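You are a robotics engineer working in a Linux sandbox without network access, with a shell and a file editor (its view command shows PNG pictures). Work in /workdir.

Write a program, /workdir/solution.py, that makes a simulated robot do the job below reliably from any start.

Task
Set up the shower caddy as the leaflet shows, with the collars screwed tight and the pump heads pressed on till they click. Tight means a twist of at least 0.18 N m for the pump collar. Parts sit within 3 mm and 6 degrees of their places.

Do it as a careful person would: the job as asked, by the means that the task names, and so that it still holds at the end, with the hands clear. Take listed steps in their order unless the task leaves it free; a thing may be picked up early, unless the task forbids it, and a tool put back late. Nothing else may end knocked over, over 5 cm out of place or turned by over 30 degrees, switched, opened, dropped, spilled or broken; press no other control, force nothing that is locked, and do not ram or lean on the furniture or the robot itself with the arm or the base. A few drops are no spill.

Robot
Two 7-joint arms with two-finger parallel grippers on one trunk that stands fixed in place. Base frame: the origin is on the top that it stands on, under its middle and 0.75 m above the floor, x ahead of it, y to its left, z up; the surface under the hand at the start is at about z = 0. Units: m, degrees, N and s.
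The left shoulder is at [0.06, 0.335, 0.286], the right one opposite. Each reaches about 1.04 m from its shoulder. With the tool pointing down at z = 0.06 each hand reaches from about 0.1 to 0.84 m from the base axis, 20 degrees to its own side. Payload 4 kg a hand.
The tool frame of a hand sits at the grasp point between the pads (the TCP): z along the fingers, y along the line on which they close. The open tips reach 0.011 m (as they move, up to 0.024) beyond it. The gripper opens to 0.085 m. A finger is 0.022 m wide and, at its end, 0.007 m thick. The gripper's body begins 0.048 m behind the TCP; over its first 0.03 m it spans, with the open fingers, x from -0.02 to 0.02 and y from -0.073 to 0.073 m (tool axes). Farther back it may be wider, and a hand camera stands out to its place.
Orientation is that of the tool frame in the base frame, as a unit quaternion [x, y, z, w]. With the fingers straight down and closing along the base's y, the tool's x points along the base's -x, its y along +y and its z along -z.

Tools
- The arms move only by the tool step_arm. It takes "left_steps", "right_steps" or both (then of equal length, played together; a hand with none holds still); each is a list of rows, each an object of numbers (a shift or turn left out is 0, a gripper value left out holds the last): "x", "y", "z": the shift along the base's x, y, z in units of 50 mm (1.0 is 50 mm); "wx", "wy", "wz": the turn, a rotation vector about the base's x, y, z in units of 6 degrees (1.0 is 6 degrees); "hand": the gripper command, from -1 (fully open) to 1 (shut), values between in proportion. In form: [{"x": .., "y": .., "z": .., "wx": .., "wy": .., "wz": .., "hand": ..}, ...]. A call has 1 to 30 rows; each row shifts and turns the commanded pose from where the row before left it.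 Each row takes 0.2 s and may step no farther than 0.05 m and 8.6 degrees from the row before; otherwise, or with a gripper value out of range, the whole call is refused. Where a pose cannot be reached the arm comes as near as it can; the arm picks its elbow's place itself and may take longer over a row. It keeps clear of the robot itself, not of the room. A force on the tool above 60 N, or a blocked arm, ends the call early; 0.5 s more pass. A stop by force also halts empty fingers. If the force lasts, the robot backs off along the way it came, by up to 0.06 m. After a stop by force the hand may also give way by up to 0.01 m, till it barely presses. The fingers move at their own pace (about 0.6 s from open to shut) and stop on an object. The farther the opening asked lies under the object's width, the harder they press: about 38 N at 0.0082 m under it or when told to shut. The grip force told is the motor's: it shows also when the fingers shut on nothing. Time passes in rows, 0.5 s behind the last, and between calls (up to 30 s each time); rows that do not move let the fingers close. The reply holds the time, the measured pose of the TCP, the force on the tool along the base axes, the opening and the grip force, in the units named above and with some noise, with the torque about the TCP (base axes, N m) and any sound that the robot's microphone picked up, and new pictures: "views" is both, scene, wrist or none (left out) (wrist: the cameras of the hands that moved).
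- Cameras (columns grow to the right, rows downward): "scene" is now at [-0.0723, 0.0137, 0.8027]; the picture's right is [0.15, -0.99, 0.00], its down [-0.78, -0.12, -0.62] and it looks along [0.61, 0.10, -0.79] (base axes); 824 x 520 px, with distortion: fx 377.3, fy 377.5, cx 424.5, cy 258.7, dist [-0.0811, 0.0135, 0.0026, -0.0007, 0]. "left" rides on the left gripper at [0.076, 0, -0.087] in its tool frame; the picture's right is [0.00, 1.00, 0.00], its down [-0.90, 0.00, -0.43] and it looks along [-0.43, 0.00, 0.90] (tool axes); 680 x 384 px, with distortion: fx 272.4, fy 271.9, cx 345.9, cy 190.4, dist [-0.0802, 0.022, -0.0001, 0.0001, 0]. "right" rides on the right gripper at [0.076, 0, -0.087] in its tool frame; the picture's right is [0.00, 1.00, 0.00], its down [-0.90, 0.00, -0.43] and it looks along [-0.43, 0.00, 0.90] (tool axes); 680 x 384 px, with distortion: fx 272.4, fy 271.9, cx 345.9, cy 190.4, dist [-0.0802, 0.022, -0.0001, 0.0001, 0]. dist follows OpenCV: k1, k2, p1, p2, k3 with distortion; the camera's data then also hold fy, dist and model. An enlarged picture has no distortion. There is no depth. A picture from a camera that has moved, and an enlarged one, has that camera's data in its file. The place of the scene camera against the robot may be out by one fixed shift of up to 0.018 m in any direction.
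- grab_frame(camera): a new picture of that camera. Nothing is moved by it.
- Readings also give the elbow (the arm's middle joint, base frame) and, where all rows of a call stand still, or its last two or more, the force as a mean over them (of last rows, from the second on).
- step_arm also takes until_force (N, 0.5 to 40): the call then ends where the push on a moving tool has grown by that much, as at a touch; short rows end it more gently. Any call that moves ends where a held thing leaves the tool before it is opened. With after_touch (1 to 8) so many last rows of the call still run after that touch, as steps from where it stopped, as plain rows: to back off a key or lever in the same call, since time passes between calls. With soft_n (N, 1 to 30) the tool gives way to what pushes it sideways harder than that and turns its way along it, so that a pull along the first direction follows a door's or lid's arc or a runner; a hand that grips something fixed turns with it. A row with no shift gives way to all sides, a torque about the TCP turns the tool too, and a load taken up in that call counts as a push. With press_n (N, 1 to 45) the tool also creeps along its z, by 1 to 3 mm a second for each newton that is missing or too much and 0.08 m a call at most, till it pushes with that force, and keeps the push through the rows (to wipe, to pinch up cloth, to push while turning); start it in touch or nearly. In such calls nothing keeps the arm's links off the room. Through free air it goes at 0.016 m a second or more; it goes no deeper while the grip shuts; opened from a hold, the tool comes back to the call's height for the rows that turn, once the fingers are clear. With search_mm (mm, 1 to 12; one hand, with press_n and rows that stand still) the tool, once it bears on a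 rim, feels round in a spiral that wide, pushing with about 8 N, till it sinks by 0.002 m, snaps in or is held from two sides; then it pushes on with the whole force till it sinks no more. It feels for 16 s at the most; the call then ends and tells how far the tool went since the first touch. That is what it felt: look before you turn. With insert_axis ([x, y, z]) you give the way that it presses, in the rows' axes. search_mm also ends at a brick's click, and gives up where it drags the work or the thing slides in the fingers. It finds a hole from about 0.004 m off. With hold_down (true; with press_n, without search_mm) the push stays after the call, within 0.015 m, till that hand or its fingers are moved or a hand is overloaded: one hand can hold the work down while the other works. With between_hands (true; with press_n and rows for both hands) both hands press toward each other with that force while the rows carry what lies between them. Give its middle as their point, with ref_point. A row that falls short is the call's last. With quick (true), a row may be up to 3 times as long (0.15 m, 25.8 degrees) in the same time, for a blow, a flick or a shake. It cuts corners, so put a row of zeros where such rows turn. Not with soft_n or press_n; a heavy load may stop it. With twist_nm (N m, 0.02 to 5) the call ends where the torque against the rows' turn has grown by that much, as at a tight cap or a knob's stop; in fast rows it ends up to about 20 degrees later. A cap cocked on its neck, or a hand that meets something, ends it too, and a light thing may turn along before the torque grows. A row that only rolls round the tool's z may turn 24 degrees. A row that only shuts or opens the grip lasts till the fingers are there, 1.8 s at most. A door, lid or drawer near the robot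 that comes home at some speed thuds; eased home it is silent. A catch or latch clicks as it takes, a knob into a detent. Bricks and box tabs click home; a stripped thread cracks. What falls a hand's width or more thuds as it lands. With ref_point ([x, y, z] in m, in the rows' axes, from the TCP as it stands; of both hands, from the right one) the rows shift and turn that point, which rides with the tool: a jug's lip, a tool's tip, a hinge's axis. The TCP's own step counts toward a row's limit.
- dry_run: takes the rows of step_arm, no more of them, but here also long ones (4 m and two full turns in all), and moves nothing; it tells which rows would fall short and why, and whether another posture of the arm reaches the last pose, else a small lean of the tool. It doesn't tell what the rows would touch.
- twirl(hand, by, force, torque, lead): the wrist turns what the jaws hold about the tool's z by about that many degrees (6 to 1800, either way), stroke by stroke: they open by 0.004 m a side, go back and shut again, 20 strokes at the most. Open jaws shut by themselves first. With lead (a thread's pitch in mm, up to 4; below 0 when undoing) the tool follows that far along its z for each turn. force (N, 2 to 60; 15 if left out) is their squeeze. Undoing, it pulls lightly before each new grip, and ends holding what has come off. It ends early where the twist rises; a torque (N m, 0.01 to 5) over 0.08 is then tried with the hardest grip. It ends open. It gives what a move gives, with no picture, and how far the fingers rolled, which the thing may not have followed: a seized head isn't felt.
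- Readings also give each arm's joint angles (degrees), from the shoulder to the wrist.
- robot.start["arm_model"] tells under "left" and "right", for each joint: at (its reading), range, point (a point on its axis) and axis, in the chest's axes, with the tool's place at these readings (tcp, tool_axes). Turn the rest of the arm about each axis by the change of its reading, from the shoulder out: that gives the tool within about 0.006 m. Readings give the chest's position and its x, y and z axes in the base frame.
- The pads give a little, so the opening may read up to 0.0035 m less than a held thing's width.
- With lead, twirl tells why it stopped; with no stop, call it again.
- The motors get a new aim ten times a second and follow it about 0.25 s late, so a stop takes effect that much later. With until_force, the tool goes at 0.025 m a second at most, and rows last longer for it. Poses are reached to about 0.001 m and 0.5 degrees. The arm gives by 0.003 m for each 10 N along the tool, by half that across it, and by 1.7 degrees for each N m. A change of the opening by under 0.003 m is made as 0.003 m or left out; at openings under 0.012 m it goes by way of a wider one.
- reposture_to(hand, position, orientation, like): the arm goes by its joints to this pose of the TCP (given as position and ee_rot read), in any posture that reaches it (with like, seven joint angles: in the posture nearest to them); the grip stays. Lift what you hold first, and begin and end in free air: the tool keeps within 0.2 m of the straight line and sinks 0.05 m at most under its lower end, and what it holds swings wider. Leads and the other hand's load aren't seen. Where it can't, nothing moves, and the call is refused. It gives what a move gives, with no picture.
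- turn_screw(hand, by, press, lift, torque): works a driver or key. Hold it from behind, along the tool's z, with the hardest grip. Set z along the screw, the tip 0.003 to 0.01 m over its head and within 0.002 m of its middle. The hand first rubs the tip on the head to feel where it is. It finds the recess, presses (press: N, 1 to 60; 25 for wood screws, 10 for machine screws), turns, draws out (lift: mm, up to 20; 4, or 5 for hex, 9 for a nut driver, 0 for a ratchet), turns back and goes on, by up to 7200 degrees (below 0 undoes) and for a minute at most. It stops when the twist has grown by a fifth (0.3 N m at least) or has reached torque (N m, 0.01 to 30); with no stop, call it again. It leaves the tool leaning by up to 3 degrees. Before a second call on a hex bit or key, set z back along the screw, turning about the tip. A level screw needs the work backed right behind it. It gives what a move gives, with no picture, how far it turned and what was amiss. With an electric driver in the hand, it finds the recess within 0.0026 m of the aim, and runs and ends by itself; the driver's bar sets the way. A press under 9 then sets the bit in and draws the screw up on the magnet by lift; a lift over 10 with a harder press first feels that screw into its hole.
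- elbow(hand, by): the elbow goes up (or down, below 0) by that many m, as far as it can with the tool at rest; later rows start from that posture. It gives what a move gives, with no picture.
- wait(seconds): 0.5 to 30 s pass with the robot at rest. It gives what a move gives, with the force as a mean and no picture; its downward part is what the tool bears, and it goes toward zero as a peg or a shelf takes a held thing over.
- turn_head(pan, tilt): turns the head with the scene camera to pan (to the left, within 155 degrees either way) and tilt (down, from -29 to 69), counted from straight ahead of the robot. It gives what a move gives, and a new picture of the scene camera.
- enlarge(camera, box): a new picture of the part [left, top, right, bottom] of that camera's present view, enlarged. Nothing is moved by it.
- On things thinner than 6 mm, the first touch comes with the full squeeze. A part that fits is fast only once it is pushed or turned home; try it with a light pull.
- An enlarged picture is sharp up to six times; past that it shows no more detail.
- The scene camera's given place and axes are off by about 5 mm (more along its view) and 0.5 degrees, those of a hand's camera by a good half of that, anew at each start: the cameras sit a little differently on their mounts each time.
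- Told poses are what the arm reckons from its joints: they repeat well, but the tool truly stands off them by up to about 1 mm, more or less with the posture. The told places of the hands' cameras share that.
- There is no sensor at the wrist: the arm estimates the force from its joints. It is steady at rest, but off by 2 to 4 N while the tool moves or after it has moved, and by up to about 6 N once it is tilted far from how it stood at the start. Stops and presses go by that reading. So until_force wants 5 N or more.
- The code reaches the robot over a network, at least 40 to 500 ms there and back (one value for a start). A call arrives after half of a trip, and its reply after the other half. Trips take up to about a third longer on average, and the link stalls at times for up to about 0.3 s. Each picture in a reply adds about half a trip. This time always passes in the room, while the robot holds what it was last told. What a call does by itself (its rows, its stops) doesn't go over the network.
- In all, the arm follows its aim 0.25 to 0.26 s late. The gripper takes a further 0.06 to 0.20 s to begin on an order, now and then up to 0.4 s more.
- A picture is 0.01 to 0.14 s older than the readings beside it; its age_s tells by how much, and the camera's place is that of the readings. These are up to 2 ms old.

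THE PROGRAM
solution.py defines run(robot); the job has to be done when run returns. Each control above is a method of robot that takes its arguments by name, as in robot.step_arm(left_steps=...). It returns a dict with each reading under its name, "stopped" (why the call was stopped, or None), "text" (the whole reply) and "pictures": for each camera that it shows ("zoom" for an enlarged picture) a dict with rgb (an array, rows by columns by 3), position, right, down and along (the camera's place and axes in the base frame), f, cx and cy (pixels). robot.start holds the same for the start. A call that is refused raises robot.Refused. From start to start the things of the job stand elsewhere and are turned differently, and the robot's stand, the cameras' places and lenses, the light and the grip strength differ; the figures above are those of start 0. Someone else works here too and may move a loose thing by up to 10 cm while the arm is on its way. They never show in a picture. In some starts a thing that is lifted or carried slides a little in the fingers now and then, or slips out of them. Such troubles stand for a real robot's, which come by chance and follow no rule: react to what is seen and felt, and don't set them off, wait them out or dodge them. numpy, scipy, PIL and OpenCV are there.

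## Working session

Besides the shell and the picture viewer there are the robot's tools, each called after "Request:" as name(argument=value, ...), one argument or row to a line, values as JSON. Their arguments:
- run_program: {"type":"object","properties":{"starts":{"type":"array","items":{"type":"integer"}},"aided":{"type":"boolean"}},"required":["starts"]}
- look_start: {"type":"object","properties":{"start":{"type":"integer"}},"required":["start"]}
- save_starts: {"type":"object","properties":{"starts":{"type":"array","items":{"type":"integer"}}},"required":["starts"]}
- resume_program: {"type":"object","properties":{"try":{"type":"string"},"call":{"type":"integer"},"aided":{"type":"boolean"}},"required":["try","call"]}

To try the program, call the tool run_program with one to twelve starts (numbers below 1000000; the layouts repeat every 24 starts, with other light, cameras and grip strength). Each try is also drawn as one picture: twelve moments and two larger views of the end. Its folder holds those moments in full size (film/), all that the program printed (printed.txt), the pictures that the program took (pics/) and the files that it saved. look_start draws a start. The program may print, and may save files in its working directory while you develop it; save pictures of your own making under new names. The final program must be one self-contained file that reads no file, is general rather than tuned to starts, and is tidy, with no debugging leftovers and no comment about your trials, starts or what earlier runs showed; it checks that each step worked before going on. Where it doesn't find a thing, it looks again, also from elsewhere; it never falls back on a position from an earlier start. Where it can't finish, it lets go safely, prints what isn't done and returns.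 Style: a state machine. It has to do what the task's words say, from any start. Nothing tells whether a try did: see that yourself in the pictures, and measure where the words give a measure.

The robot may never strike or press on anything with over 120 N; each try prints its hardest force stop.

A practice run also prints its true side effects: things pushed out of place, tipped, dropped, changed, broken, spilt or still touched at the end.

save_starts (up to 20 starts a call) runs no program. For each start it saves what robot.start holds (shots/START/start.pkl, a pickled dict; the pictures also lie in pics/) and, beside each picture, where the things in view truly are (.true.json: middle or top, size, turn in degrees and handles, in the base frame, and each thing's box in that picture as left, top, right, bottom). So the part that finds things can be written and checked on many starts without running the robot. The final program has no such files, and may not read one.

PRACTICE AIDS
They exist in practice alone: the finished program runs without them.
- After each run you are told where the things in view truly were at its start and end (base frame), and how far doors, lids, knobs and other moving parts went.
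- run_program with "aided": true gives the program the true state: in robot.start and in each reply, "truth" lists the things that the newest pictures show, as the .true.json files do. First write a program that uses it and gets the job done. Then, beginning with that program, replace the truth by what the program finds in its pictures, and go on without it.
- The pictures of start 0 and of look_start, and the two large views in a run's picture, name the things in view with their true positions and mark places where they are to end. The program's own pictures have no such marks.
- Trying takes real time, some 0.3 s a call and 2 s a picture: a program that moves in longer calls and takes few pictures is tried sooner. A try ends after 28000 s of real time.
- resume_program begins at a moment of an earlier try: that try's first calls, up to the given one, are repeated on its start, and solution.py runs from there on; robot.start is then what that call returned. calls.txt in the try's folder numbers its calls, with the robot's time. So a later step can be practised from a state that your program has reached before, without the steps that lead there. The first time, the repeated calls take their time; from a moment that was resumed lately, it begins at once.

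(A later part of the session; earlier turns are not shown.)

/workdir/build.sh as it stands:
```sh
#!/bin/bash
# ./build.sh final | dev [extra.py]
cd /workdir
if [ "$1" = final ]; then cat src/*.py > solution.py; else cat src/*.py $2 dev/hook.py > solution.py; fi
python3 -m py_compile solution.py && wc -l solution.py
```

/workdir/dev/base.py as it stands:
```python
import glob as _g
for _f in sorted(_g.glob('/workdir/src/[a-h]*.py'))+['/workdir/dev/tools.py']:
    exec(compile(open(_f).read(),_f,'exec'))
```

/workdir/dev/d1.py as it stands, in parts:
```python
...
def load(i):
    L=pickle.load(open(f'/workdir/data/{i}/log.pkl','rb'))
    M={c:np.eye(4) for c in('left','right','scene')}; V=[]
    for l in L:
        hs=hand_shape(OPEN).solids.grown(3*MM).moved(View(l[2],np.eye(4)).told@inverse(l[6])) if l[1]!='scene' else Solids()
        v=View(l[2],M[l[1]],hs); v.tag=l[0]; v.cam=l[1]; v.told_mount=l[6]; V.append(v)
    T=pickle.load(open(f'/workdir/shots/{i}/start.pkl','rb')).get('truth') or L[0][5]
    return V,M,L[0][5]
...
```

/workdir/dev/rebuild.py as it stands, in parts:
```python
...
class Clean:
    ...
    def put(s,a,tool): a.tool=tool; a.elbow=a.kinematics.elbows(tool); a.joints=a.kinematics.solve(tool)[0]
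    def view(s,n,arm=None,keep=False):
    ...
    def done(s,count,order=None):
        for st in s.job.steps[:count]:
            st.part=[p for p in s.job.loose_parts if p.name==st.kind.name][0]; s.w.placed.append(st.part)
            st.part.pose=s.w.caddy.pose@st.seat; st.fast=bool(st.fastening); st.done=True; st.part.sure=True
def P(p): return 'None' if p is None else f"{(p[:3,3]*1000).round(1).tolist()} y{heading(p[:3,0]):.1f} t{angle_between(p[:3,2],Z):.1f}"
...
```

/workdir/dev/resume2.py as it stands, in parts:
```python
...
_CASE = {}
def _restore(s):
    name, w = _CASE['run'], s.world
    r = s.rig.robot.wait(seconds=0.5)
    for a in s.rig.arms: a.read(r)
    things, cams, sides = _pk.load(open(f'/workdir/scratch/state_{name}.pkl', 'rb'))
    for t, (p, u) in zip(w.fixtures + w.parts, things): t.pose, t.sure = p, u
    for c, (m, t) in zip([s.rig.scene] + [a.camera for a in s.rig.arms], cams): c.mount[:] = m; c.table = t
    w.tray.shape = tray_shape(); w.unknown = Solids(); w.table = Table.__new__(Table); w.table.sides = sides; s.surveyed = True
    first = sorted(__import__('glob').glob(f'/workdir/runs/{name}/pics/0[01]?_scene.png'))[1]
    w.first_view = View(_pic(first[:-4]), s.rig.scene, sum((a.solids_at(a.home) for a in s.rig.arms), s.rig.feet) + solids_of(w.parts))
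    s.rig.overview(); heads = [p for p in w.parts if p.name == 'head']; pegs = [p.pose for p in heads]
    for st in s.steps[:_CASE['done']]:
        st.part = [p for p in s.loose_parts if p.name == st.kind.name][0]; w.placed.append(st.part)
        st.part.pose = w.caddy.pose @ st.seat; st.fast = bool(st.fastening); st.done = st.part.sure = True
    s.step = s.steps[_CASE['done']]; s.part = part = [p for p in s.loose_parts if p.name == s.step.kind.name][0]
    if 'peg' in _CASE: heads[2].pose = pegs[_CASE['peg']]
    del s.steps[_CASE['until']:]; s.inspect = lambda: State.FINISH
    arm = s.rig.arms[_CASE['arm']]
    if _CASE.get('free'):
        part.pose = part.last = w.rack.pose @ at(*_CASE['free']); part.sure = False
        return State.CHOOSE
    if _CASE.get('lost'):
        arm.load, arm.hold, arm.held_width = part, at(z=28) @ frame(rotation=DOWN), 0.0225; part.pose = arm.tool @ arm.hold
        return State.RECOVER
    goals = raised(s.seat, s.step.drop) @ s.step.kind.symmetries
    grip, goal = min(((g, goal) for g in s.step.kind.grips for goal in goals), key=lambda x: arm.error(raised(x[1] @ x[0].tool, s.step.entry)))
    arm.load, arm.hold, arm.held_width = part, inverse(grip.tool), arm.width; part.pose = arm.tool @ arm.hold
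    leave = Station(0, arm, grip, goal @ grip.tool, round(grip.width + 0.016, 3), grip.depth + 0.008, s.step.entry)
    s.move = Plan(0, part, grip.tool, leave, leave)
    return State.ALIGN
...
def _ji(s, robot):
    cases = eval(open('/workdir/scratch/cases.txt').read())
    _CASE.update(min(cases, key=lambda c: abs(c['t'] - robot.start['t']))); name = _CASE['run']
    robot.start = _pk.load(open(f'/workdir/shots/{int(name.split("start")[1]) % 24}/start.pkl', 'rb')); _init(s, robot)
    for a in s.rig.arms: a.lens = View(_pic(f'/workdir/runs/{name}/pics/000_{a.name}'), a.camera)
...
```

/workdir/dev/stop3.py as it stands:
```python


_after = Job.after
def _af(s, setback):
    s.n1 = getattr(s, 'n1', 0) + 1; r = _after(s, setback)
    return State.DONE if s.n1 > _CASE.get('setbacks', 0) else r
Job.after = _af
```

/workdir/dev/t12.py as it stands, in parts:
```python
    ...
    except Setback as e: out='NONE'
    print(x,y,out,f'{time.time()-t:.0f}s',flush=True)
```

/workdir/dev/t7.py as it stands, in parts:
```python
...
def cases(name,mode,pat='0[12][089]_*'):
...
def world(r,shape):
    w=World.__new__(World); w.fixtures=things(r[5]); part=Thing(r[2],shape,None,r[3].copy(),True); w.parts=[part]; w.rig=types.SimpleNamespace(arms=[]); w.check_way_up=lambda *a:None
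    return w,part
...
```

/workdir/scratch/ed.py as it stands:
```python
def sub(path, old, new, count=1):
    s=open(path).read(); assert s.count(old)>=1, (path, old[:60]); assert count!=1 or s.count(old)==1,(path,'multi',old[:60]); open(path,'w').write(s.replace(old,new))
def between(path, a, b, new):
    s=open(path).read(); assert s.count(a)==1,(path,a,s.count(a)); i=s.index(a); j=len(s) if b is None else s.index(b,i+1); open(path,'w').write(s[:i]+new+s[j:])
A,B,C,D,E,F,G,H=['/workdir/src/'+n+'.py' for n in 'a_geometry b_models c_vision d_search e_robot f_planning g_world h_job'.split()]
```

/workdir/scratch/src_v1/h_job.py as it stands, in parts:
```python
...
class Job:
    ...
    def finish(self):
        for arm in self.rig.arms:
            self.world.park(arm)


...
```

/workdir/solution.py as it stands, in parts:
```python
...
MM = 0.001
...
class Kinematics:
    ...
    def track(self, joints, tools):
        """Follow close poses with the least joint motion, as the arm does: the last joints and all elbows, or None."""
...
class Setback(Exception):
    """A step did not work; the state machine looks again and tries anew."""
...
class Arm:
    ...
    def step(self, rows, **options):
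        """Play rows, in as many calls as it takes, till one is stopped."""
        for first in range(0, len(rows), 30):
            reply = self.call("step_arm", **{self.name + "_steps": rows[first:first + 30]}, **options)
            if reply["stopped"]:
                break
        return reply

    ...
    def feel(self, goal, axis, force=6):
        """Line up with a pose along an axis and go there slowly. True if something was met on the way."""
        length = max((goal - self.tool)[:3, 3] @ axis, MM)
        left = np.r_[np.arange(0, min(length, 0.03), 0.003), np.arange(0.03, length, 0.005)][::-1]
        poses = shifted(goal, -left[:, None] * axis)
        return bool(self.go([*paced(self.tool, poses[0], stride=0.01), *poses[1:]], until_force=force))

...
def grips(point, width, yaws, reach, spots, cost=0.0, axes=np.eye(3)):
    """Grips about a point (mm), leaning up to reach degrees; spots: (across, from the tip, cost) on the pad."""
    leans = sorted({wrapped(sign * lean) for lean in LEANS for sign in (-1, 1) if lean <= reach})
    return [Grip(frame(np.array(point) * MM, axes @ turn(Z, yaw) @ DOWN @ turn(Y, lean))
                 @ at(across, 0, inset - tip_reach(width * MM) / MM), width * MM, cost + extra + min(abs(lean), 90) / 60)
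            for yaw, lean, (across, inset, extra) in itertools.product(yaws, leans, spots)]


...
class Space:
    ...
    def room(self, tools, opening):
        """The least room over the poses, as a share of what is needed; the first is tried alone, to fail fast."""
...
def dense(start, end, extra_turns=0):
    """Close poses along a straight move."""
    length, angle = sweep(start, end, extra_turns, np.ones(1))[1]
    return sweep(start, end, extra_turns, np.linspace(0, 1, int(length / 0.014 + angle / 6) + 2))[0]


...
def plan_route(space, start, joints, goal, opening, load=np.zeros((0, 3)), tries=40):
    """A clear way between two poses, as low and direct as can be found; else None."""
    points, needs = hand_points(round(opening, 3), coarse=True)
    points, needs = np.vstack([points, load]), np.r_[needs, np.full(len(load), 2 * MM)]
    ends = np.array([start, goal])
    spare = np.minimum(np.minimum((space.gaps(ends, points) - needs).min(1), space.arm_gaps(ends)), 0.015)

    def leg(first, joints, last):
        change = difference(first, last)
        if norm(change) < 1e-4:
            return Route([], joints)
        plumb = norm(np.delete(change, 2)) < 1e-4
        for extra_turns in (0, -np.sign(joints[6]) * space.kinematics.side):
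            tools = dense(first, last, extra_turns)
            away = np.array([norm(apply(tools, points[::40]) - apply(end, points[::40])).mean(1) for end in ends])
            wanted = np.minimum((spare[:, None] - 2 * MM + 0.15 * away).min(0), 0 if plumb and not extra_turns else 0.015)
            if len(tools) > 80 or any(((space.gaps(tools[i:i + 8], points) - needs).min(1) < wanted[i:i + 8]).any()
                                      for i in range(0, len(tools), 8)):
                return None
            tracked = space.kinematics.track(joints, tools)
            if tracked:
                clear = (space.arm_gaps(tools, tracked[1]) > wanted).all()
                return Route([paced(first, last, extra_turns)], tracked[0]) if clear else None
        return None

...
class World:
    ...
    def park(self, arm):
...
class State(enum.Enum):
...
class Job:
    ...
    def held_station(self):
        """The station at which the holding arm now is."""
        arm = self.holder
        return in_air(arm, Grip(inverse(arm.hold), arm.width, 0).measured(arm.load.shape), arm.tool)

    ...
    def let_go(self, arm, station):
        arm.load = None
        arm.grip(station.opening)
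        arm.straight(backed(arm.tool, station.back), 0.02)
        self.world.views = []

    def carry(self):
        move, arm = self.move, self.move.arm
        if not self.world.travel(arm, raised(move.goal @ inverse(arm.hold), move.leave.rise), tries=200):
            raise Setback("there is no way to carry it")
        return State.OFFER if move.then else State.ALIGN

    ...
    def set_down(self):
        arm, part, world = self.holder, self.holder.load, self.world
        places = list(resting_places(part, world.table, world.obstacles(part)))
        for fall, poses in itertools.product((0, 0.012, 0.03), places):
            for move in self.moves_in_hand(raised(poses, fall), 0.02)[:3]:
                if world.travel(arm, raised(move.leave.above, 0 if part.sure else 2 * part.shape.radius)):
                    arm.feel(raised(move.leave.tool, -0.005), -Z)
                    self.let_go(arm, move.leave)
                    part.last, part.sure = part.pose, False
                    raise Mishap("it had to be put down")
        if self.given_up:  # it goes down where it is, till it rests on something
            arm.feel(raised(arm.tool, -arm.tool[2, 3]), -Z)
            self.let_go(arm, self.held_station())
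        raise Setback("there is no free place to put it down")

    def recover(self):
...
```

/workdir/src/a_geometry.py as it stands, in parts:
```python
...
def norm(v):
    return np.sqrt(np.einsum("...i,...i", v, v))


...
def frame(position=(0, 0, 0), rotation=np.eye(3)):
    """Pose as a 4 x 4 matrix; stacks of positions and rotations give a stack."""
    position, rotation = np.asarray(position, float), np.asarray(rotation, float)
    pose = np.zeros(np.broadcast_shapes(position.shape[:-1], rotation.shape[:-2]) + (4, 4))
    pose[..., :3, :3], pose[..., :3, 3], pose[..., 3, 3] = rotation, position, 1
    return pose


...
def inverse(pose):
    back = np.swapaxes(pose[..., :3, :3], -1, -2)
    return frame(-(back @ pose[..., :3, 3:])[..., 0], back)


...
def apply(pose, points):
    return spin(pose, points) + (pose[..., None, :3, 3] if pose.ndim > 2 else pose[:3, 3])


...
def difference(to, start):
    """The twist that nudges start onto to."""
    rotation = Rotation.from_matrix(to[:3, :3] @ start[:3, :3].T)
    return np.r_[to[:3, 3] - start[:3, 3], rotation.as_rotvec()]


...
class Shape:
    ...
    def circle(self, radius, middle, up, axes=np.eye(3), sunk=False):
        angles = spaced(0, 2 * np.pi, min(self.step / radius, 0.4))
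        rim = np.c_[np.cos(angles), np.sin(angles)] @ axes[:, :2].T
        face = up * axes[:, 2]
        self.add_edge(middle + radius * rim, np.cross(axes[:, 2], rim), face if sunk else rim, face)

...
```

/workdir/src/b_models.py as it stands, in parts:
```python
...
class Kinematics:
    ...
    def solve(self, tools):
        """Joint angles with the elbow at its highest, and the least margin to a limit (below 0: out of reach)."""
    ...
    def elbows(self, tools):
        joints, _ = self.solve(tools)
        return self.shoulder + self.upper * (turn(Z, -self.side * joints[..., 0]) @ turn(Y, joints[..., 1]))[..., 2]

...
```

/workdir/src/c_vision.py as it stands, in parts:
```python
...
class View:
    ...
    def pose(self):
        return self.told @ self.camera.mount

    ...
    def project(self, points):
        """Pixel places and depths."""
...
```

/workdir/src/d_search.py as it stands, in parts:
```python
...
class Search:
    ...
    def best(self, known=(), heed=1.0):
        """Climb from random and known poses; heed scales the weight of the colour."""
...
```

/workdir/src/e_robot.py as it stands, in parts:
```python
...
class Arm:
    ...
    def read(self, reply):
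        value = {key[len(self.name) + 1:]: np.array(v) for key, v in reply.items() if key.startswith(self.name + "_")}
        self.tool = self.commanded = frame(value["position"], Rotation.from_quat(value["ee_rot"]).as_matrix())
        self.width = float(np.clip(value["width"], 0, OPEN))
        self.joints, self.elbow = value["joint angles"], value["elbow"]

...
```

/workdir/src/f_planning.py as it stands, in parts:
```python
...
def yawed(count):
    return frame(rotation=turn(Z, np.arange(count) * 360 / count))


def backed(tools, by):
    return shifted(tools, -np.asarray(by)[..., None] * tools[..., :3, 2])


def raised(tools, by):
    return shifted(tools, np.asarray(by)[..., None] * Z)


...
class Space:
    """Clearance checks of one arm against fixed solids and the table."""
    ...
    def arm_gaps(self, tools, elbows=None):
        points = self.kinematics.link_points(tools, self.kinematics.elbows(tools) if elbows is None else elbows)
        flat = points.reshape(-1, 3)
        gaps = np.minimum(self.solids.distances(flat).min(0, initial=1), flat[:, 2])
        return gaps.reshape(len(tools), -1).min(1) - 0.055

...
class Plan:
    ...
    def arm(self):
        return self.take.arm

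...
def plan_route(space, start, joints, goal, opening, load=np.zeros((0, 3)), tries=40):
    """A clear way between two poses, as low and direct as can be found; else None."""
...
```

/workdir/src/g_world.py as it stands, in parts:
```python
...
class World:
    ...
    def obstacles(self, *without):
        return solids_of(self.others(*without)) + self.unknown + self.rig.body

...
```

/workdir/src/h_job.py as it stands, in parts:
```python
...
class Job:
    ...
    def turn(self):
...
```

View /workdir/scratch/o.png

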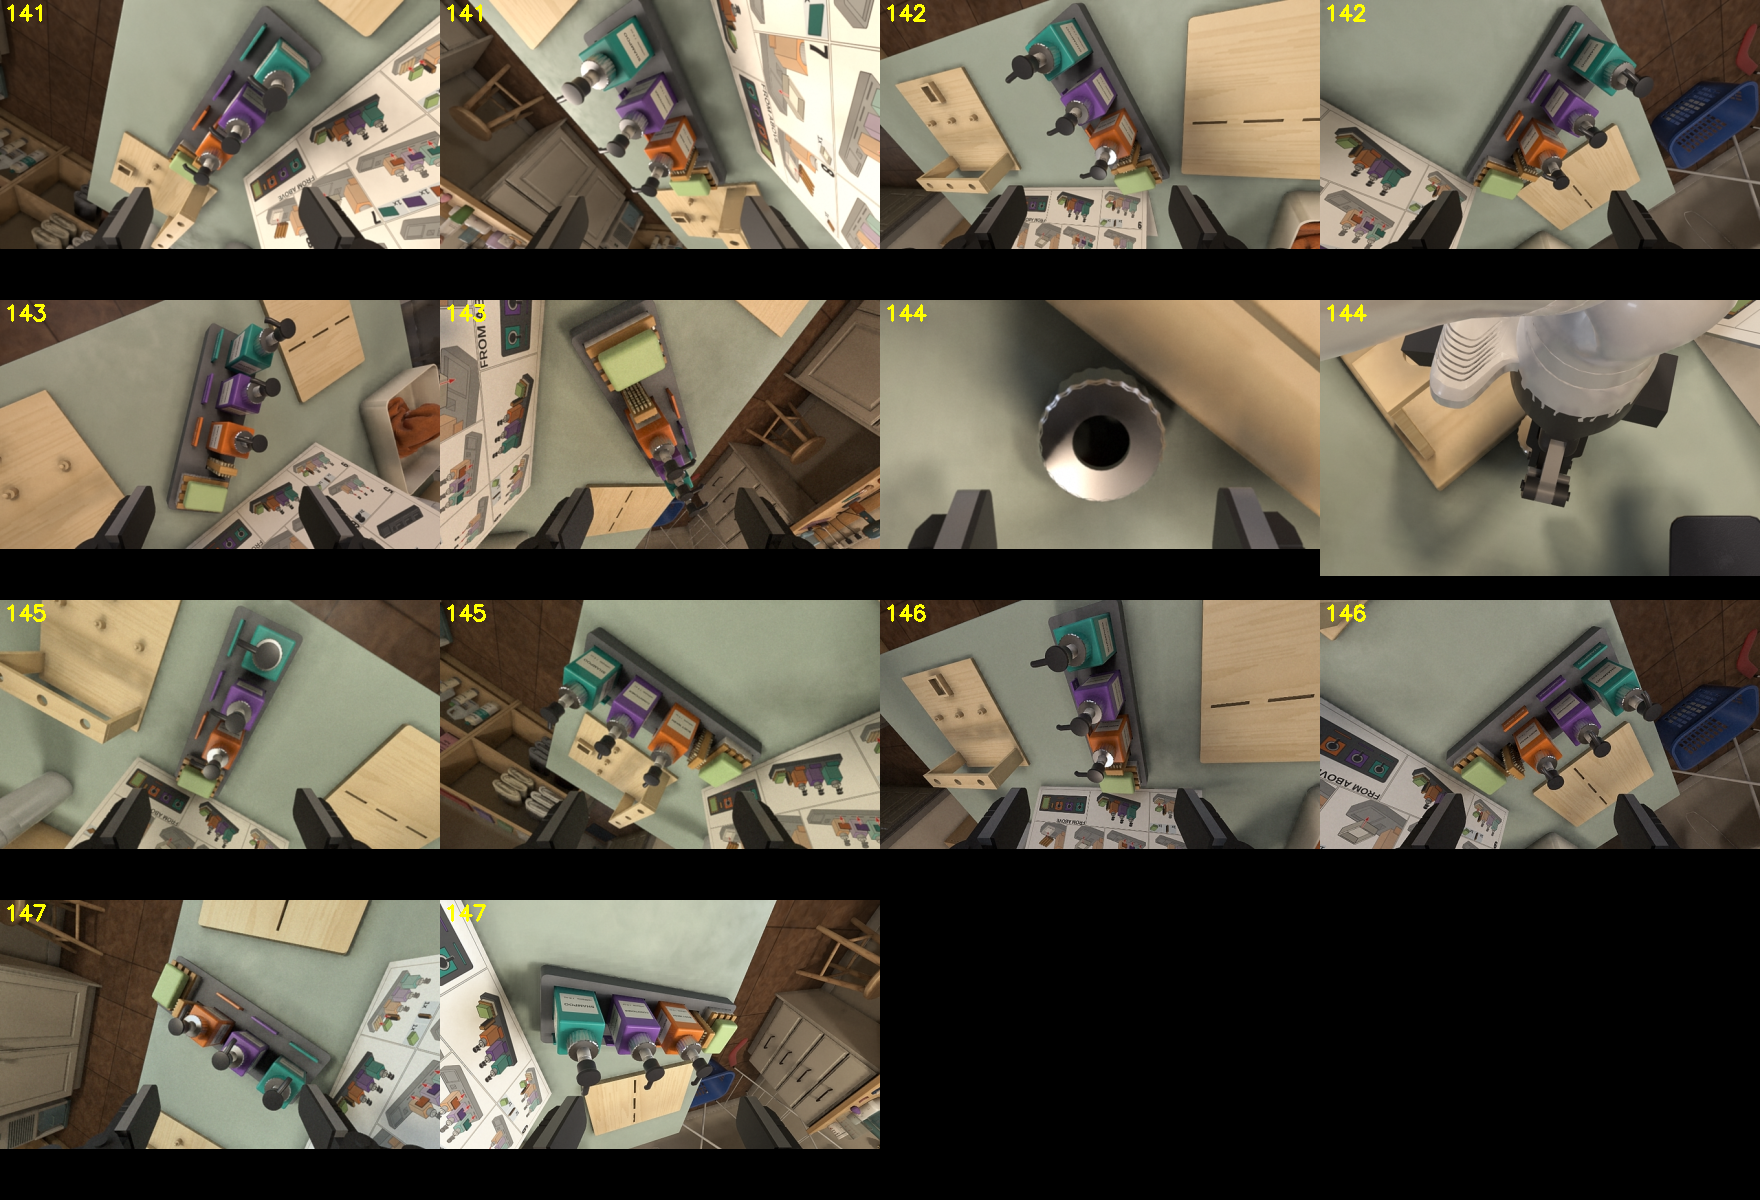

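View /workdir/scratch/o2.png

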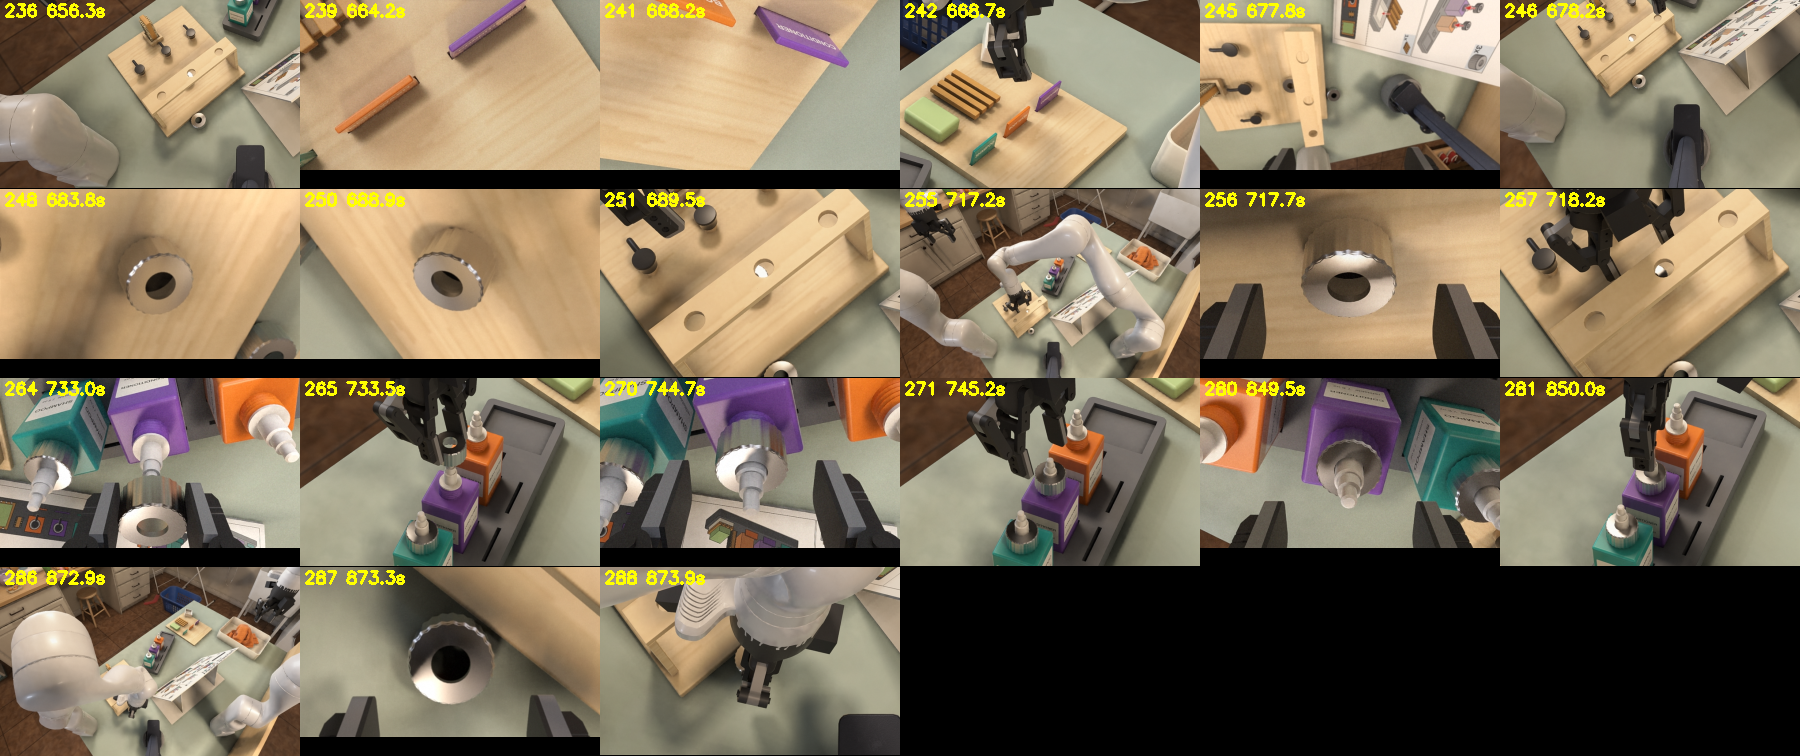

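View /workdir/runs/048_start144/film.png

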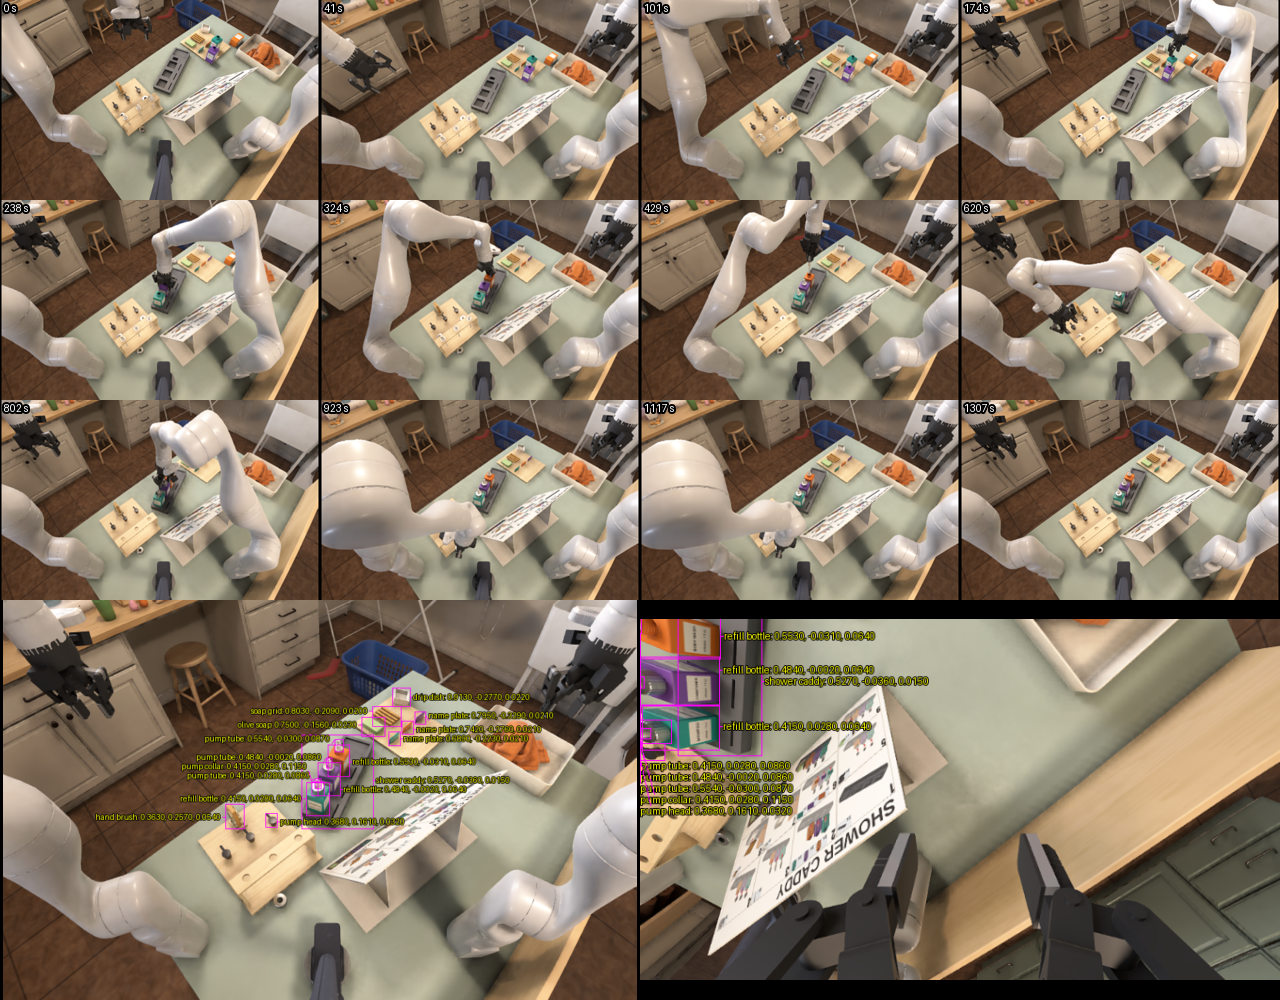

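```bash
cd /workdir; sed -n 1,125p src/g_world.py
```

```text
# -------------------------------------------------- what is known of the table

CEILING = Solids(frame((0.5, 0, 0.135)), (0.9, 0.9, 0.135), [False])  # over all things, till the tall ones are known
MEMORY = 22  # how many pictures a search keeps


def levelled(pose, height):
    return frame(np.r_[pose[:2, 3], height], turn(Z, heading(pose[:3, 0])))


class World:
    """The things on the table, and the ways and looks that keep them known."""

    def __init__(self, rig, parts):
        self.rig, self.parts = rig, parts
        self.caddy = Thing("caddy", caddy_shape(), UPRIGHT)
        self.rack = Thing("rack", rack_shape(), UPRIGHT)
        self.tray = Thing("tray", tray_shape(), UPRIGHT)
        self.leaflet = Thing("leaflet", leaflet_shape(), np.array([np.eye(3), turn(Y, -99.5)]))
        self.tub = Thing("tub", tub_shape(), UPRIGHT)
        self.fixtures = [self.caddy, self.rack, self.tray, self.leaflet, self.tub]
        self.placed = []  # the parts that ride with the caddy
        self.views = []  # pictures taken since anything was last moved
        self.unknown, self.table = CEILING, None
        self.first_view = None  # the scene before anything was touched

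    def others(self, *things):
        return [thing for thing in self.fixtures + self.parts if thing.pose is not None and thing not in things]

    def obstacles(self, *without):
        return solids_of(self.others(*without)) + self.unknown + self.rig.body

    def space(self, arm, *without):
        """The room that an arm has once the other is parked."""
        other = self.rig.other(arm)
        return Space(arm, self.obstacles(*without) + other.solids_at(other.home))

    def move_caddy(self, pose):
        for part in self.placed:
            part.pose = pose @ inverse(self.caddy.pose) @ part.pose
        self.caddy.pose = pose

    def park(self, arm):
        if arm.parked:
            return
        if not self.travel(arm, arm.home, tries=200):
            if arm.load or arm.feel(raised(arm.tool, max(0.38 - arm.tool[2, 3], MM)), Z):
                raise Setback(f"the {arm.name} arm has no clear way back")
            arm.reposture(arm.home)
        elif np.abs(arm.joints - arm.kinematics.solve(arm.home)[0]).max() > 25:
            with contextlib.suppress(arm.robot.Refused):
                arm.reposture(arm.home)

    def park_both(self):
        for arm in sorted(self.rig.arms, key=lambda arm: (bool(arm.load), arm.tool[2, 3])):
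            self.park(arm)

    def travel(self, arm, goal, opening=None, tries=40):
        """Go to a pose round all known things; the other arm parks if it is idle. False if there is no way."""
        other = self.rig.other(arm)
        if goal is not arm.home and not other.load:
            self.park(other)
        if opening and abs(opening - arm.width) > 3 * MM and self.space(arm).room(arm.tool[None], opening) < 1:
            self.park(arm)  # the fingers have no room to open or shut where they are
        arm.raise_elbow(0.02)
        space = Space(arm, self.obstacles(arm.load) + other.solids)
        route = plan_route(space, arm.tool, arm.joints, goal, opening or arm.opening, arm.load_points, tries)
        if route:
            for poses in route.legs or [[]]:
                arm.follow(poses, opening)
                arm.raise_elbow(0.04)
        return bool(route)

    def look(self, middle, radius, distance, slants, arms=None, probes=None, variety=0.0, ignore=()):
        """Add a picture of a place from a new side."""
        probes = dome(middle, 0.4 * radius) if probes is None else probes
        taken = [view.pose for view in self.views if norm(view.eye - middle) < 1.3 * distance
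                 and view.contains(view.project(probes)[0]).mean() > 0.7]
        arms = arms or [arm for arm in self.rig.arms if arm.load] or self.rig.arms
        busy = sum((arm.solids for arm in self.rig.arms if arm.load and arm not in arms), Solids())
        hiders = solids_of(self.others(*ignore)) + self.rig.body + busy
        options = (viewpoints(arm, self.space(arm, arm.load) + busy.grown(0.02), hiders, middle, probes, distance, slants,
                              taken, variety) for arm in arms)
        for _, arm, tool in itertools.islice(heapq.merge(*options, key=lambda option: option[0]), 8):
            if self.travel(arm, tool, None if arm.load else OPEN, tries=10):
                self.views.append(self.rig.shoot(arm, dome(middle, radius)))
                return

    def find_fixture(self, thing, views, count, rejected=()):
        """The best finding of a fixture on the table, clear of the others and of some rejected places, or None."""
        others, clear = self.others(thing), 0.35 * np.ptp(thing.shape.hull[:, :2], axis=0).min()

        def barred(points):
            taken = (solids_of(others).distances(points * (1, 1, 0)) < clear).any(0)
            return taken | close_to(points, rejected, clear) | (self.table.inset(points) < 0.02)

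        return find(thing, views, others, self.table, count, barred, [] if thing.last is None else [thing.last])

    def place_flat_fixtures(self, views, count):
        for thing in self.fixtures:
            thing.lose()
        for thing in self.fixtures[:3]:
            finding = self.find_fixture(thing, views, count)
            if finding is None:
                raise Setback(f"the {thing.name} is not to be seen")
            thing.pose = finding.pose

    def place_obstacle(self, thing, overview, enough):
        """Try the likely places of a thing in turn, with a hand's look at each, till its edges fit well enough."""
        findings, rejected = [], []
        for attempt in range(8):
            finding = self.find_fixture(thing, self.views + [overview], 8, rejected)
            if finding is None:
                break
            findings.append(finding)
            if finding.support > enough:
                break
            middle = apply(finding.pose, thing.shape.middle)
            if attempt % 2:
                rejected.append(middle)
            else:
                self.look(middle, thing.shape.radius + 0.08, 0.48, (3, 15, 28, 40))
        if not findings:
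```

```bash
cd /workdir; grep -n "class Kinematics" -B12 -A125 src/a_geometry.py | cut -d- -f2- | cut -c1-140; sleep 45; cat scratch/a.txt; ls runs/048_start144/pics | tail -12
```

```text
caddy [528.0, -35.8, -0.2] y-22.9 t0.0 False
rack [218.2, 126.6, -0.1] y41.9 t0.0 False
tray [743.5, -275.6, 0.0] y44.9 t0.0 False
leaflet [353.1, -141.7, 0.0] y37.2 t0.0 False
orange bottle [761.2, -450.8, 25.0] y37.7 t90.0 True
head [261.2, 265.9, 21.9] y41.9 t0.0 True
head [311.2, 210.1, 21.9] y41.9 t0.0 True
head [361.3, 154.2, 21.9] y41.9 t0.0 True
306_zoom.json
306_zoom.png
317_zoom.json
317_zoom.png
318_zoom.json
318_zoom.png
323_scene.json
323_scene.png
324_zoom.json
324_zoom.png
325_zoom.json
325_zoom.png
```

```bash
cd /workdir; f=$(grep -l "class Kinematics" src/*); grep "class Kinematics" -B8 -A115 $f | cut -c1-140; cat > dev/t14.py <<'E'
import sys; sys.argv=['x']+sys.argv[1:]
exec(open('/workdir/dev/rebuild.py').read())
c=Clean('048_start144'); w=c.w; job=c.job
cols=[p for p in w.parts if p.name=='collar']; poses=sorted([p.pose for p in cols],key=lambda p:-p[0,3])
for p,q in zip(cols,poses): p.pose=q; print(P(q))
c.done(8); job.step=job.steps[8]; arm=job.rig.arms[0]; part=cols[2]
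v=c.view(287,arm); print('clear',P(arm.tool),arm.joints.round(1),arm.kinematics.solve(arm.tool)[1])
clear=arm.tool; best=min(((norm(difference(backed(part.pose@s@g.tool,g.depth+0.018),clear)*(1,1,1,.1,.1,.1)),i,g,s) for i,g in enumerate(job.kinds['collar'].grips+job.kinds['collar'].pickups) for s in yawed(180)),key=lambda x:x[0])
print(best[:2],len(job.kinds['collar'].grips)); g=best[2]
tool=backed(clear,-(g.depth+0.018)); above=raised(tool,0.045)
for t in (tool,above): print(P(t),arm.kinematics.solve(t)[0].round(1),arm.kinematics.solve(t)[1])
for h in np.arange(0,0.3,0.03): j,m=arm.kinematics.solve(raised(above,h)); print(round(h,2),j.round(0),np.round(m,1))
pickle.dump((above,g),open('/workdir/scratch/t14.pkl','wb'))
E
timeout 200 python3 dev/t14.py
```

```text
    """A few points of the hand, for a first rough check."""
    half, tip = opening / 2 + 0.004, tip_reach(opening)
    corners = [(0.011, half, tip), (0.011, half, tip - 0.02), (0.014, half + 0.022, tip - 0.05), (0.02, 0.02, -0.048),
               (0.014, 0.06, -0.075), (0.03, 0.045, -0.08)]
    mirrored = np.array(corners)[:, None] * np.array(list(itertools.product((-1, 1), (-1, 1), [1])))
    return np.vstack([mirrored.reshape(-1, 3), (0.097, 0, -0.084), (0.062, 0, -0.084), (-0.052, 0, -0.085)])


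class Kinematics:
    """The joints of one arm, from the robot's own model of it."""

    def __init__(self, name, start, tool):
        model = start["arm_model"][name]
        self.side, self.tool = 1 if name == "left" else -1, tool
        self.points, self.axes = np.array(model["point"]) + start["chest position"], unit(np.array(model["axis"]))
        self.readings, self.ranges = np.array(model["at"]), np.array(model["range"]).T
        self.shoulder, elbow, wrist = self.points[[1, 3, 5]]
        self.upper, self.fore, self.hand = norm(elbow - self.shoulder), norm(wrist - elbow), norm(tool[:3, 3] - wrist)

    def wrist(self, tools):
        return tools[..., :3, 3] - self.hand * tools[..., :3, 2]

    def solve(self, tools):
        """Joint angles with the elbow at its highest, and the least margin to a limit (below 0: out of reach)."""
        way = self.wrist(tools) - self.shoulder
        span, level = norm(way), norm(way[..., :2])
        a, b = self.upper, self.fore
        swing = heading(way) + self.side * np.degrees(0.0065 / np.maximum(level, 0.05))
        bend = np.degrees(np.arccos(np.clip((span ** 2 - a * a - b * b) / (2 * a * b), -1, 1)))
        lift = np.degrees(np.arctan2(level, way[..., 2])
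                          - np.arccos(np.clip((a * a + span ** 2 - b * b) / (2 * a * span), -1, 1)))
        rest = np.swapaxes(turn(Z, swing) @ turn(Y, lift + bend), -1, -2) @ tools[..., :3, :3] @ turn(Z, 180)
        twist, fold = heading(rest[..., :, 2]), angle_between(rest[..., :, 2], Z)
        roll = twist + heading(rest[..., 2, :] * (-1, 1, 1))
        through = np.abs(twist) > 90  # the wrist is bent the other way
        twist = wrapped(twist + 180 * through) * np.minimum(fold / 45, 1)
        roll = wrapped(roll - twist)
        joints = [-self.side * swing, lift, 0 * lift, bend, self.side * twist, fold * (1 - 2 * through), self.side * roll]
        margins = [bend - 10, 142 - bend, 114 - fold, 168 - np.abs(roll), 300 * (level - OVERHEAD)]
        return np.stack(joints, -1), np.min(margins, 0)

    def elbows(self, tools):
        joints, _ = self.solve(tools)
        return self.shoulder + self.upper * (turn(Z, -self.side * joints[..., 0]) @ turn(Y, joints[..., 1]))[..., 2]

    def link_points(self, tools, elbows):
        """Points along the middle of the upper arm, the forearm and the wrist."""
        wrists = self.wrist(tools)
        return np.concatenate([np.linspace(self.shoulder, elbows, 8)[3:], np.linspace(elbows, wrists, 7),
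                               [wrists + 0.04 * tools[:, :3, 2]]]).swapaxes(0, 1)

    def track(self, joints, tools):
        """Follow close poses with the least joint motion, as the arm does: the last joints and all elbows, or None."""
        levels = norm((self.wrist(tools) - self.shoulder)[:, :2])
        if levels.min() < min(OVERHEAD + 0.02, levels[0], levels[-1]) - 0.01:
            return None
        elbows = []
        for tool in [*tools, tools[-1], tools[-1]]:
            turns = turn(self.axes, joints - self.readings)
            hinges = frame(self.points - np.einsum("nij,nj->ni", turns, self.points), turns)
            chain = np.array(list(itertools.accumulate(hinges, np.matmul)))
            points, axes = apply(chain, self.points[:, None])[:, 0], spin(chain, self.axes[:, None])[:, 0]
            pose = chain[-1] @ self.tool
            error, free = difference(tool, pose), np.ones(7, bool)
            jacobian = np.c_[np.cross(axes, pose[:3, 3] - points), axes].T
            for _ in range(2):
                part = jacobian * free
                step = np.degrees(part.T @ np.linalg.solve(part @ part.T + 1e-5 * np.eye(6), error))
                free &= (joints + step > self.ranges[0] + 2) & (joints + step < self.ranges[1] - 2)
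            if np.abs(step).max() > 25 or norm(error[:3]) > 0.03 or norm(error[3:]) > 0.2:
                return None
            joints = joints + step * free
            elbows.append(points[3])
        elbows = np.array(elbows[1:-1])
        sunk = (self.elbows(tools) - elbows)[:, 2]
        return (joints, elbows) if norm(error) < 0.004 and sunk.max() < max(sunk[0], 0) + 0.08 else None


def sweep(start, end, extra_turns, fractions):
    """Poses along a straight move: the tool's z swings over directly, the roll may go the long way round."""
    swing = np.cross(start[:3, 2], end[:3, 2])
    swing = unit(swing) * np.radians(angle_between(start[:3, 2], end[:3, 2]))
    swung = rotation_of(swing) @ start[:3, :3]
    roll = heading(swung.T @ end[:3, 0]) + 360 * extra_turns
    rotations = rotation_of(fractions[:, None] * swing) @ start[:3, :3] @ turn(Z, roll * fractions)
    size = norm(end[:3, 3] - start[:3, 3]), np.hypot(roll, np.degrees(norm(swing)))
    return frame(start[:3, 3] + fractions[:, None] * (end[:3, 3] - start[:3, 3]), rotations), size


def paced(start, end, extra_turns=0, stride=0.048):
    """The poses of the rows of one straight move that starts and ends gently."""
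    _, (length, angle) = sweep(start, end, extra_turns, np.ones(1))
    need = max(length / stride, angle / 8.3)
    for count in itertools.count(1):
        speeds = np.minimum(1, 0.36 * np.minimum(np.arange(count) + 1, np.arange(count, 0, -1)))
        if speeds.sum() >= need:
            return sweep(start, end, extra_turns, np.cumsum(speeds) / speeds.sum())[0]


def as_rows(start, poses):
    rows = []
    for pose in poses:
        twist = difference(pose, start)
        values = np.r_[twist[:3] / 0.05, np.degrees(twist[3:]) / 6]
        rows.append(dict(zip(("x", "y", "z", "wx", "wy", "wz"), values.tolist())))
        start = pose
    return rows
[316.7, 114.3, 9.9] y117.5 t0.0
[212.9, 226.7, 9.9] y-60.0 t0.0
[146.5, 118.5, 0.0] y81.9 t0.0
clear [144.2, 101.4, 60.7] y80.6 t167.1 [  75.4   28.3    0.   131.     7.4   32.9 -162.3] 5.727647455002597
(np.float64(0.0015388003173313373), 157) 280
[145.6, 109.0, 27.1] y80.6 t167.1 [  74.7   33.8    0.   133.5    7.4   25.  -162.1] 5.932832168916349
[145.6, 109.0, 72.1] y80.6 t167.1 [  74.7   25.9    0.   131.7    7.6   34.5 -161.8] 6.247951592006302
0.0 [  75.   26.    0.  132.    8.   34. -162.] 6.2
0.03 [  75.   21.    0.  130.    8.   41. -162.] 6.4
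0.06 [  75.   17.    0.  128.    8.   48. -161.] 7.0
0.09 [  75.   13.    0.  125.    7.   54. -160.] 8.1
0.12 [  75.    9.    0.  122.    6.   61. -159.] 8.9
0.15 [  75.    6.    0.  119.    6.   67. -158.] 9.7
0.18 [  75.    4.    0.  115.    6.   73. -158.] 10.4
0.21 [  75.    2.    0.  111.    6.   79. -157.] 11.0
0.24 [  75.    0.    0.  107.    6.   85. -156.] 11.6
0.27 [  75.   -1.   -0.  102.    6.   90. -156.] 12.1
```

```bash
cd /workdir; cat > dev/t15.py <<'E'
import sys; sys.argv=['x']+sys.argv[1:]
exec(open('/workdir/dev/rebuild.py').read())
c=Clean('048_start144'); w=c.w; job=c.job
cols=[p for p in w.parts if p.name=='collar']; poses=sorted([p.pose for p in cols],key=lambda p:-p[0,3])
for p,q in zip(cols,poses): p.pose=q
c.done(8); job.step=job.steps[8]; arm=job.rig.arms[0]; part=cols[2]; K=arm.kinematics
above,g=pickle.load(open('/workdir/scratch/t14.pkl','rb'))
sv=c.view(286); c.view(287,arm); clear=arm.tool
def fk(j):
    turns=turn(K.axes,j-K.readings); h=frame(K.points-np.einsum("nij,nj->ni",turns,K.points),turns)
    ch=np.array(list(itertools.accumulate(h,np.matmul))); return ch[-1]@K.tool, apply(ch,K.points[:,None])[3,0]
from scipy.optimize import least_squares
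def ik(tool,q3):
    j=K.solve(tool)[0]
    for q in np.linspace(0,q3,12): j=least_squares(lambda x:np.r_[difference(tool,fk(x)[0]),(x[2]-q)/100],j).x
    return j
img=cv2.imread([x for x in c.idx if x[0]==286][0][2])
c.put(arm,above); arm.load=part; arm.hold=inverse(g.tool); arm.width=0.0336; part.pose=above@arm.hold
space=Space(arm,w.obstacles(part)+job.rig.arms[1].solids)
for q3 in (-50,-40,-30,-20,-10,0,10,20,30,40,50):
    e=fk(ik(clear,q3))[1]; px=sv.project(e[None])[0][0]; cv2.circle(img,tuple(int(x) for x in px),3,(0,0,255),-1); cv2.putText(img,str(q3),tuple(int(x) for x in px),0,.45,(255,0,0))
    j=ik(above,q3); e=fk(j)[1]; t=time.time()
    r=plan_route(space,above,j,arm.home,0.034,arm.load_points,40)
    print(q3,j.round(0),e.round(3),'sunk',round(K.elbows(above)[2]-e[2],3),'gap',space.arm_gaps(above[None],e[None]).round(3),'route',r and len(r.legs),f'{time.time()-t:.0f}s',flush=True)
cv2.imwrite('/workdir/scratch/o.png',img)
E
timeout 250 python3 dev/t15.py
```

```text
-50 [  39.   36.  -50.  131.   43.   47. -204.] [0.254 0.18  0.628] sunk 0.036 gap [0.019] route None 1s
-40 [  46.   32.  -40.  132.   37.   42. -196.] [0.219 0.176 0.644] sunk 0.02 gap [0.019] route None 1s
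-30 [  53.   29.  -30.  132.   30.   39. -188.] [0.188 0.172 0.654] sunk 0.01 gap [0.019] route None 2s
-20 [  60.   27.  -20.  132.   23.   37. -180.] [0.16  0.167 0.66 ] sunk 0.004 gap [0.019] route None 2s
-10 [  68.   26.  -10.  132.   17.   35. -173.] [0.135 0.161 0.664] sunk 0.0 gap [0.019] route 2 0s
0 [  76.   26.   -0.  133.   10.   34. -165.] [0.111 0.156 0.665] sunk -0.001 gap [0.019] route 2 0s
10 [  83.   26.   10.  133.    3.   34. -157.] [0.087 0.149 0.665] sunk -0.001 gap [0.019] route 2 0s
20 [  91.   26.   20.  133.   -5.   34. -148.] [0.063 0.143 0.662] sunk 0.002 gap [0.013] route 2 0s
30 [  98.   27.   30.  133.  -12.   34. -140.] [0.038 0.135 0.658] sunk 0.006 gap [0.002] route 3 0s
40 [ 106.   29.   40.  134.  -20.   36. -131.] [0.01  0.126 0.65 ] sunk 0.014 gap [-0.01] route None 1s
50 [ 112.   32.   50.  134.  -28.   38. -121.] [-0.02   0.114  0.638] sunk 0.026 gap [-0.025] route None 1s
```

View /workdir/scratch/o.png

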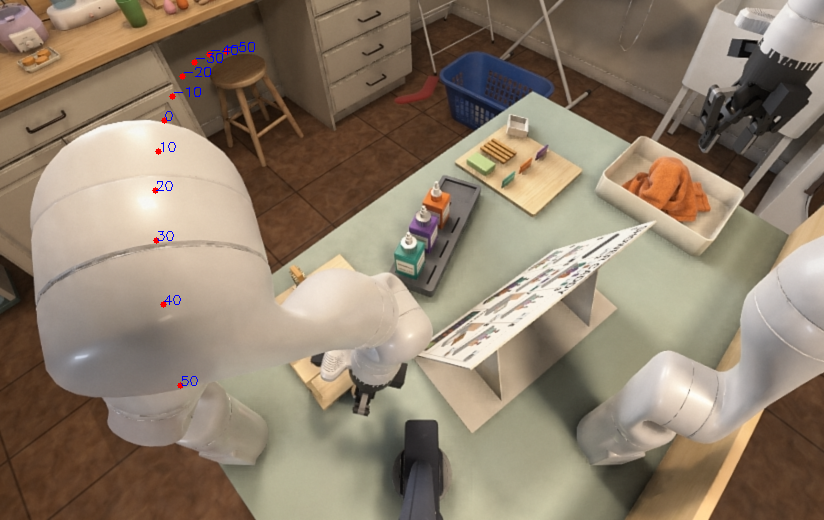

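```bash
cd /workdir; python3 - <<'E'
import sys; sys.path.insert(0,'scratch')
from ed import *
sub(F,'''space.arm_gaps(ends)), 0.015)

''','''space.arm_gaps(ends)), 0.015)
    standing = space.kinematics.track(joints, ends[:1])  # an elbow that has swung aside may have less room than that
    lack = spare[0] - space.arm_gaps(ends[:1], standing[1])[0] if standing else 0

''')
sub(F,'''clear = (space.arm_gaps(tools, tracked[1]) > wanted).all()''','''clear = (space.arm_gaps(tools, tracked[1]) > wanted - np.maximum(lack - 0.15 * away[0], 0)).all()''')
sub(G,'''            if arm.load or arm.feel(raised(arm.tool, max(0.38 - arm.tool[2, 3], MM)), Z):
''','''            way = dense(arm.tool, raised(arm.tool, max((0.44 if arm.load else 0.38) - arm.tool[2, 3], MM)))
            if arm.load and self.space(arm, arm.load).room(way, arm.opening) < 0 or arm.feel(way[-1], Z):
''')
sub(H,'''            raise Setback("there is no way to carry it")''','''            self.world.park(arm)
            raise Setback("there is no way to carry it")''')
sub(H,'''            self.let_go(arm, self.held_station())
        raise Setback("there is no free''','''            self.let_go(arm, self.held_station())
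        world.park(arm)
        raise Setback("there is no free''')
sub('/workdir/dev/resume2.py','''    if _CASE.get('lost'):''','''    if _CASE.get('held'):
        arm.load, arm.hold, arm.held_width = part, inverse(s.step.kind.grips[_CASE['held']].tool), arm.width; part.pose = arm.tool @ arm.hold; part.sure = True
        print('joints', arm.joints, 'elbow', arm.elbow)
        if _CASE.get('noroute'):
            old = w.travel; w.travel = lambda *a, **k: False; w.park(arm); w.travel = old
        return State.RECOVER
    if _CASE.get('lost'):''')
sub('/workdir/scratch/cases.txt',"[dict(","[dict(run='048_start144',t=881.5,done=8,until=9,arm=0,held=157,setbacks=4),\n dict(")
E
timeout 250 python3 dev/t15.py | tail -6; ./build.sh dev "dev/resume2.py dev/stop3.py"
```

```text
0 [  76.   26.   -0.  133.   10.   34. -165.] [0.111 0.156 0.665] sunk -0.001 gap [0.019] route 2 0s
10 [  83.   26.   10.  133.    3.   34. -157.] [0.087 0.149 0.665] sunk -0.001 gap [0.019] route 2 0s
20 [  91.   26.   20.  133.   -5.   34. -148.] [0.063 0.143 0.662] sunk 0.002 gap [0.013] route 2 0s
30 [  98.   27.   30.  133.  -12.   34. -140.] [0.038 0.135 0.658] sunk 0.006 gap [0.002] route 3 0s
40 [ 106.   29.   40.  134.  -20.   36. -131.] [0.01  0.126 0.65 ] sunk 0.014 gap [-0.01] route 3 0s
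50 [ 112.   32.   50.  134.  -28.   38. -121.] [-0.02   0.114  0.638] sunk 0.026 gap [-0.025] route 3 0s
3165 solution.py
```

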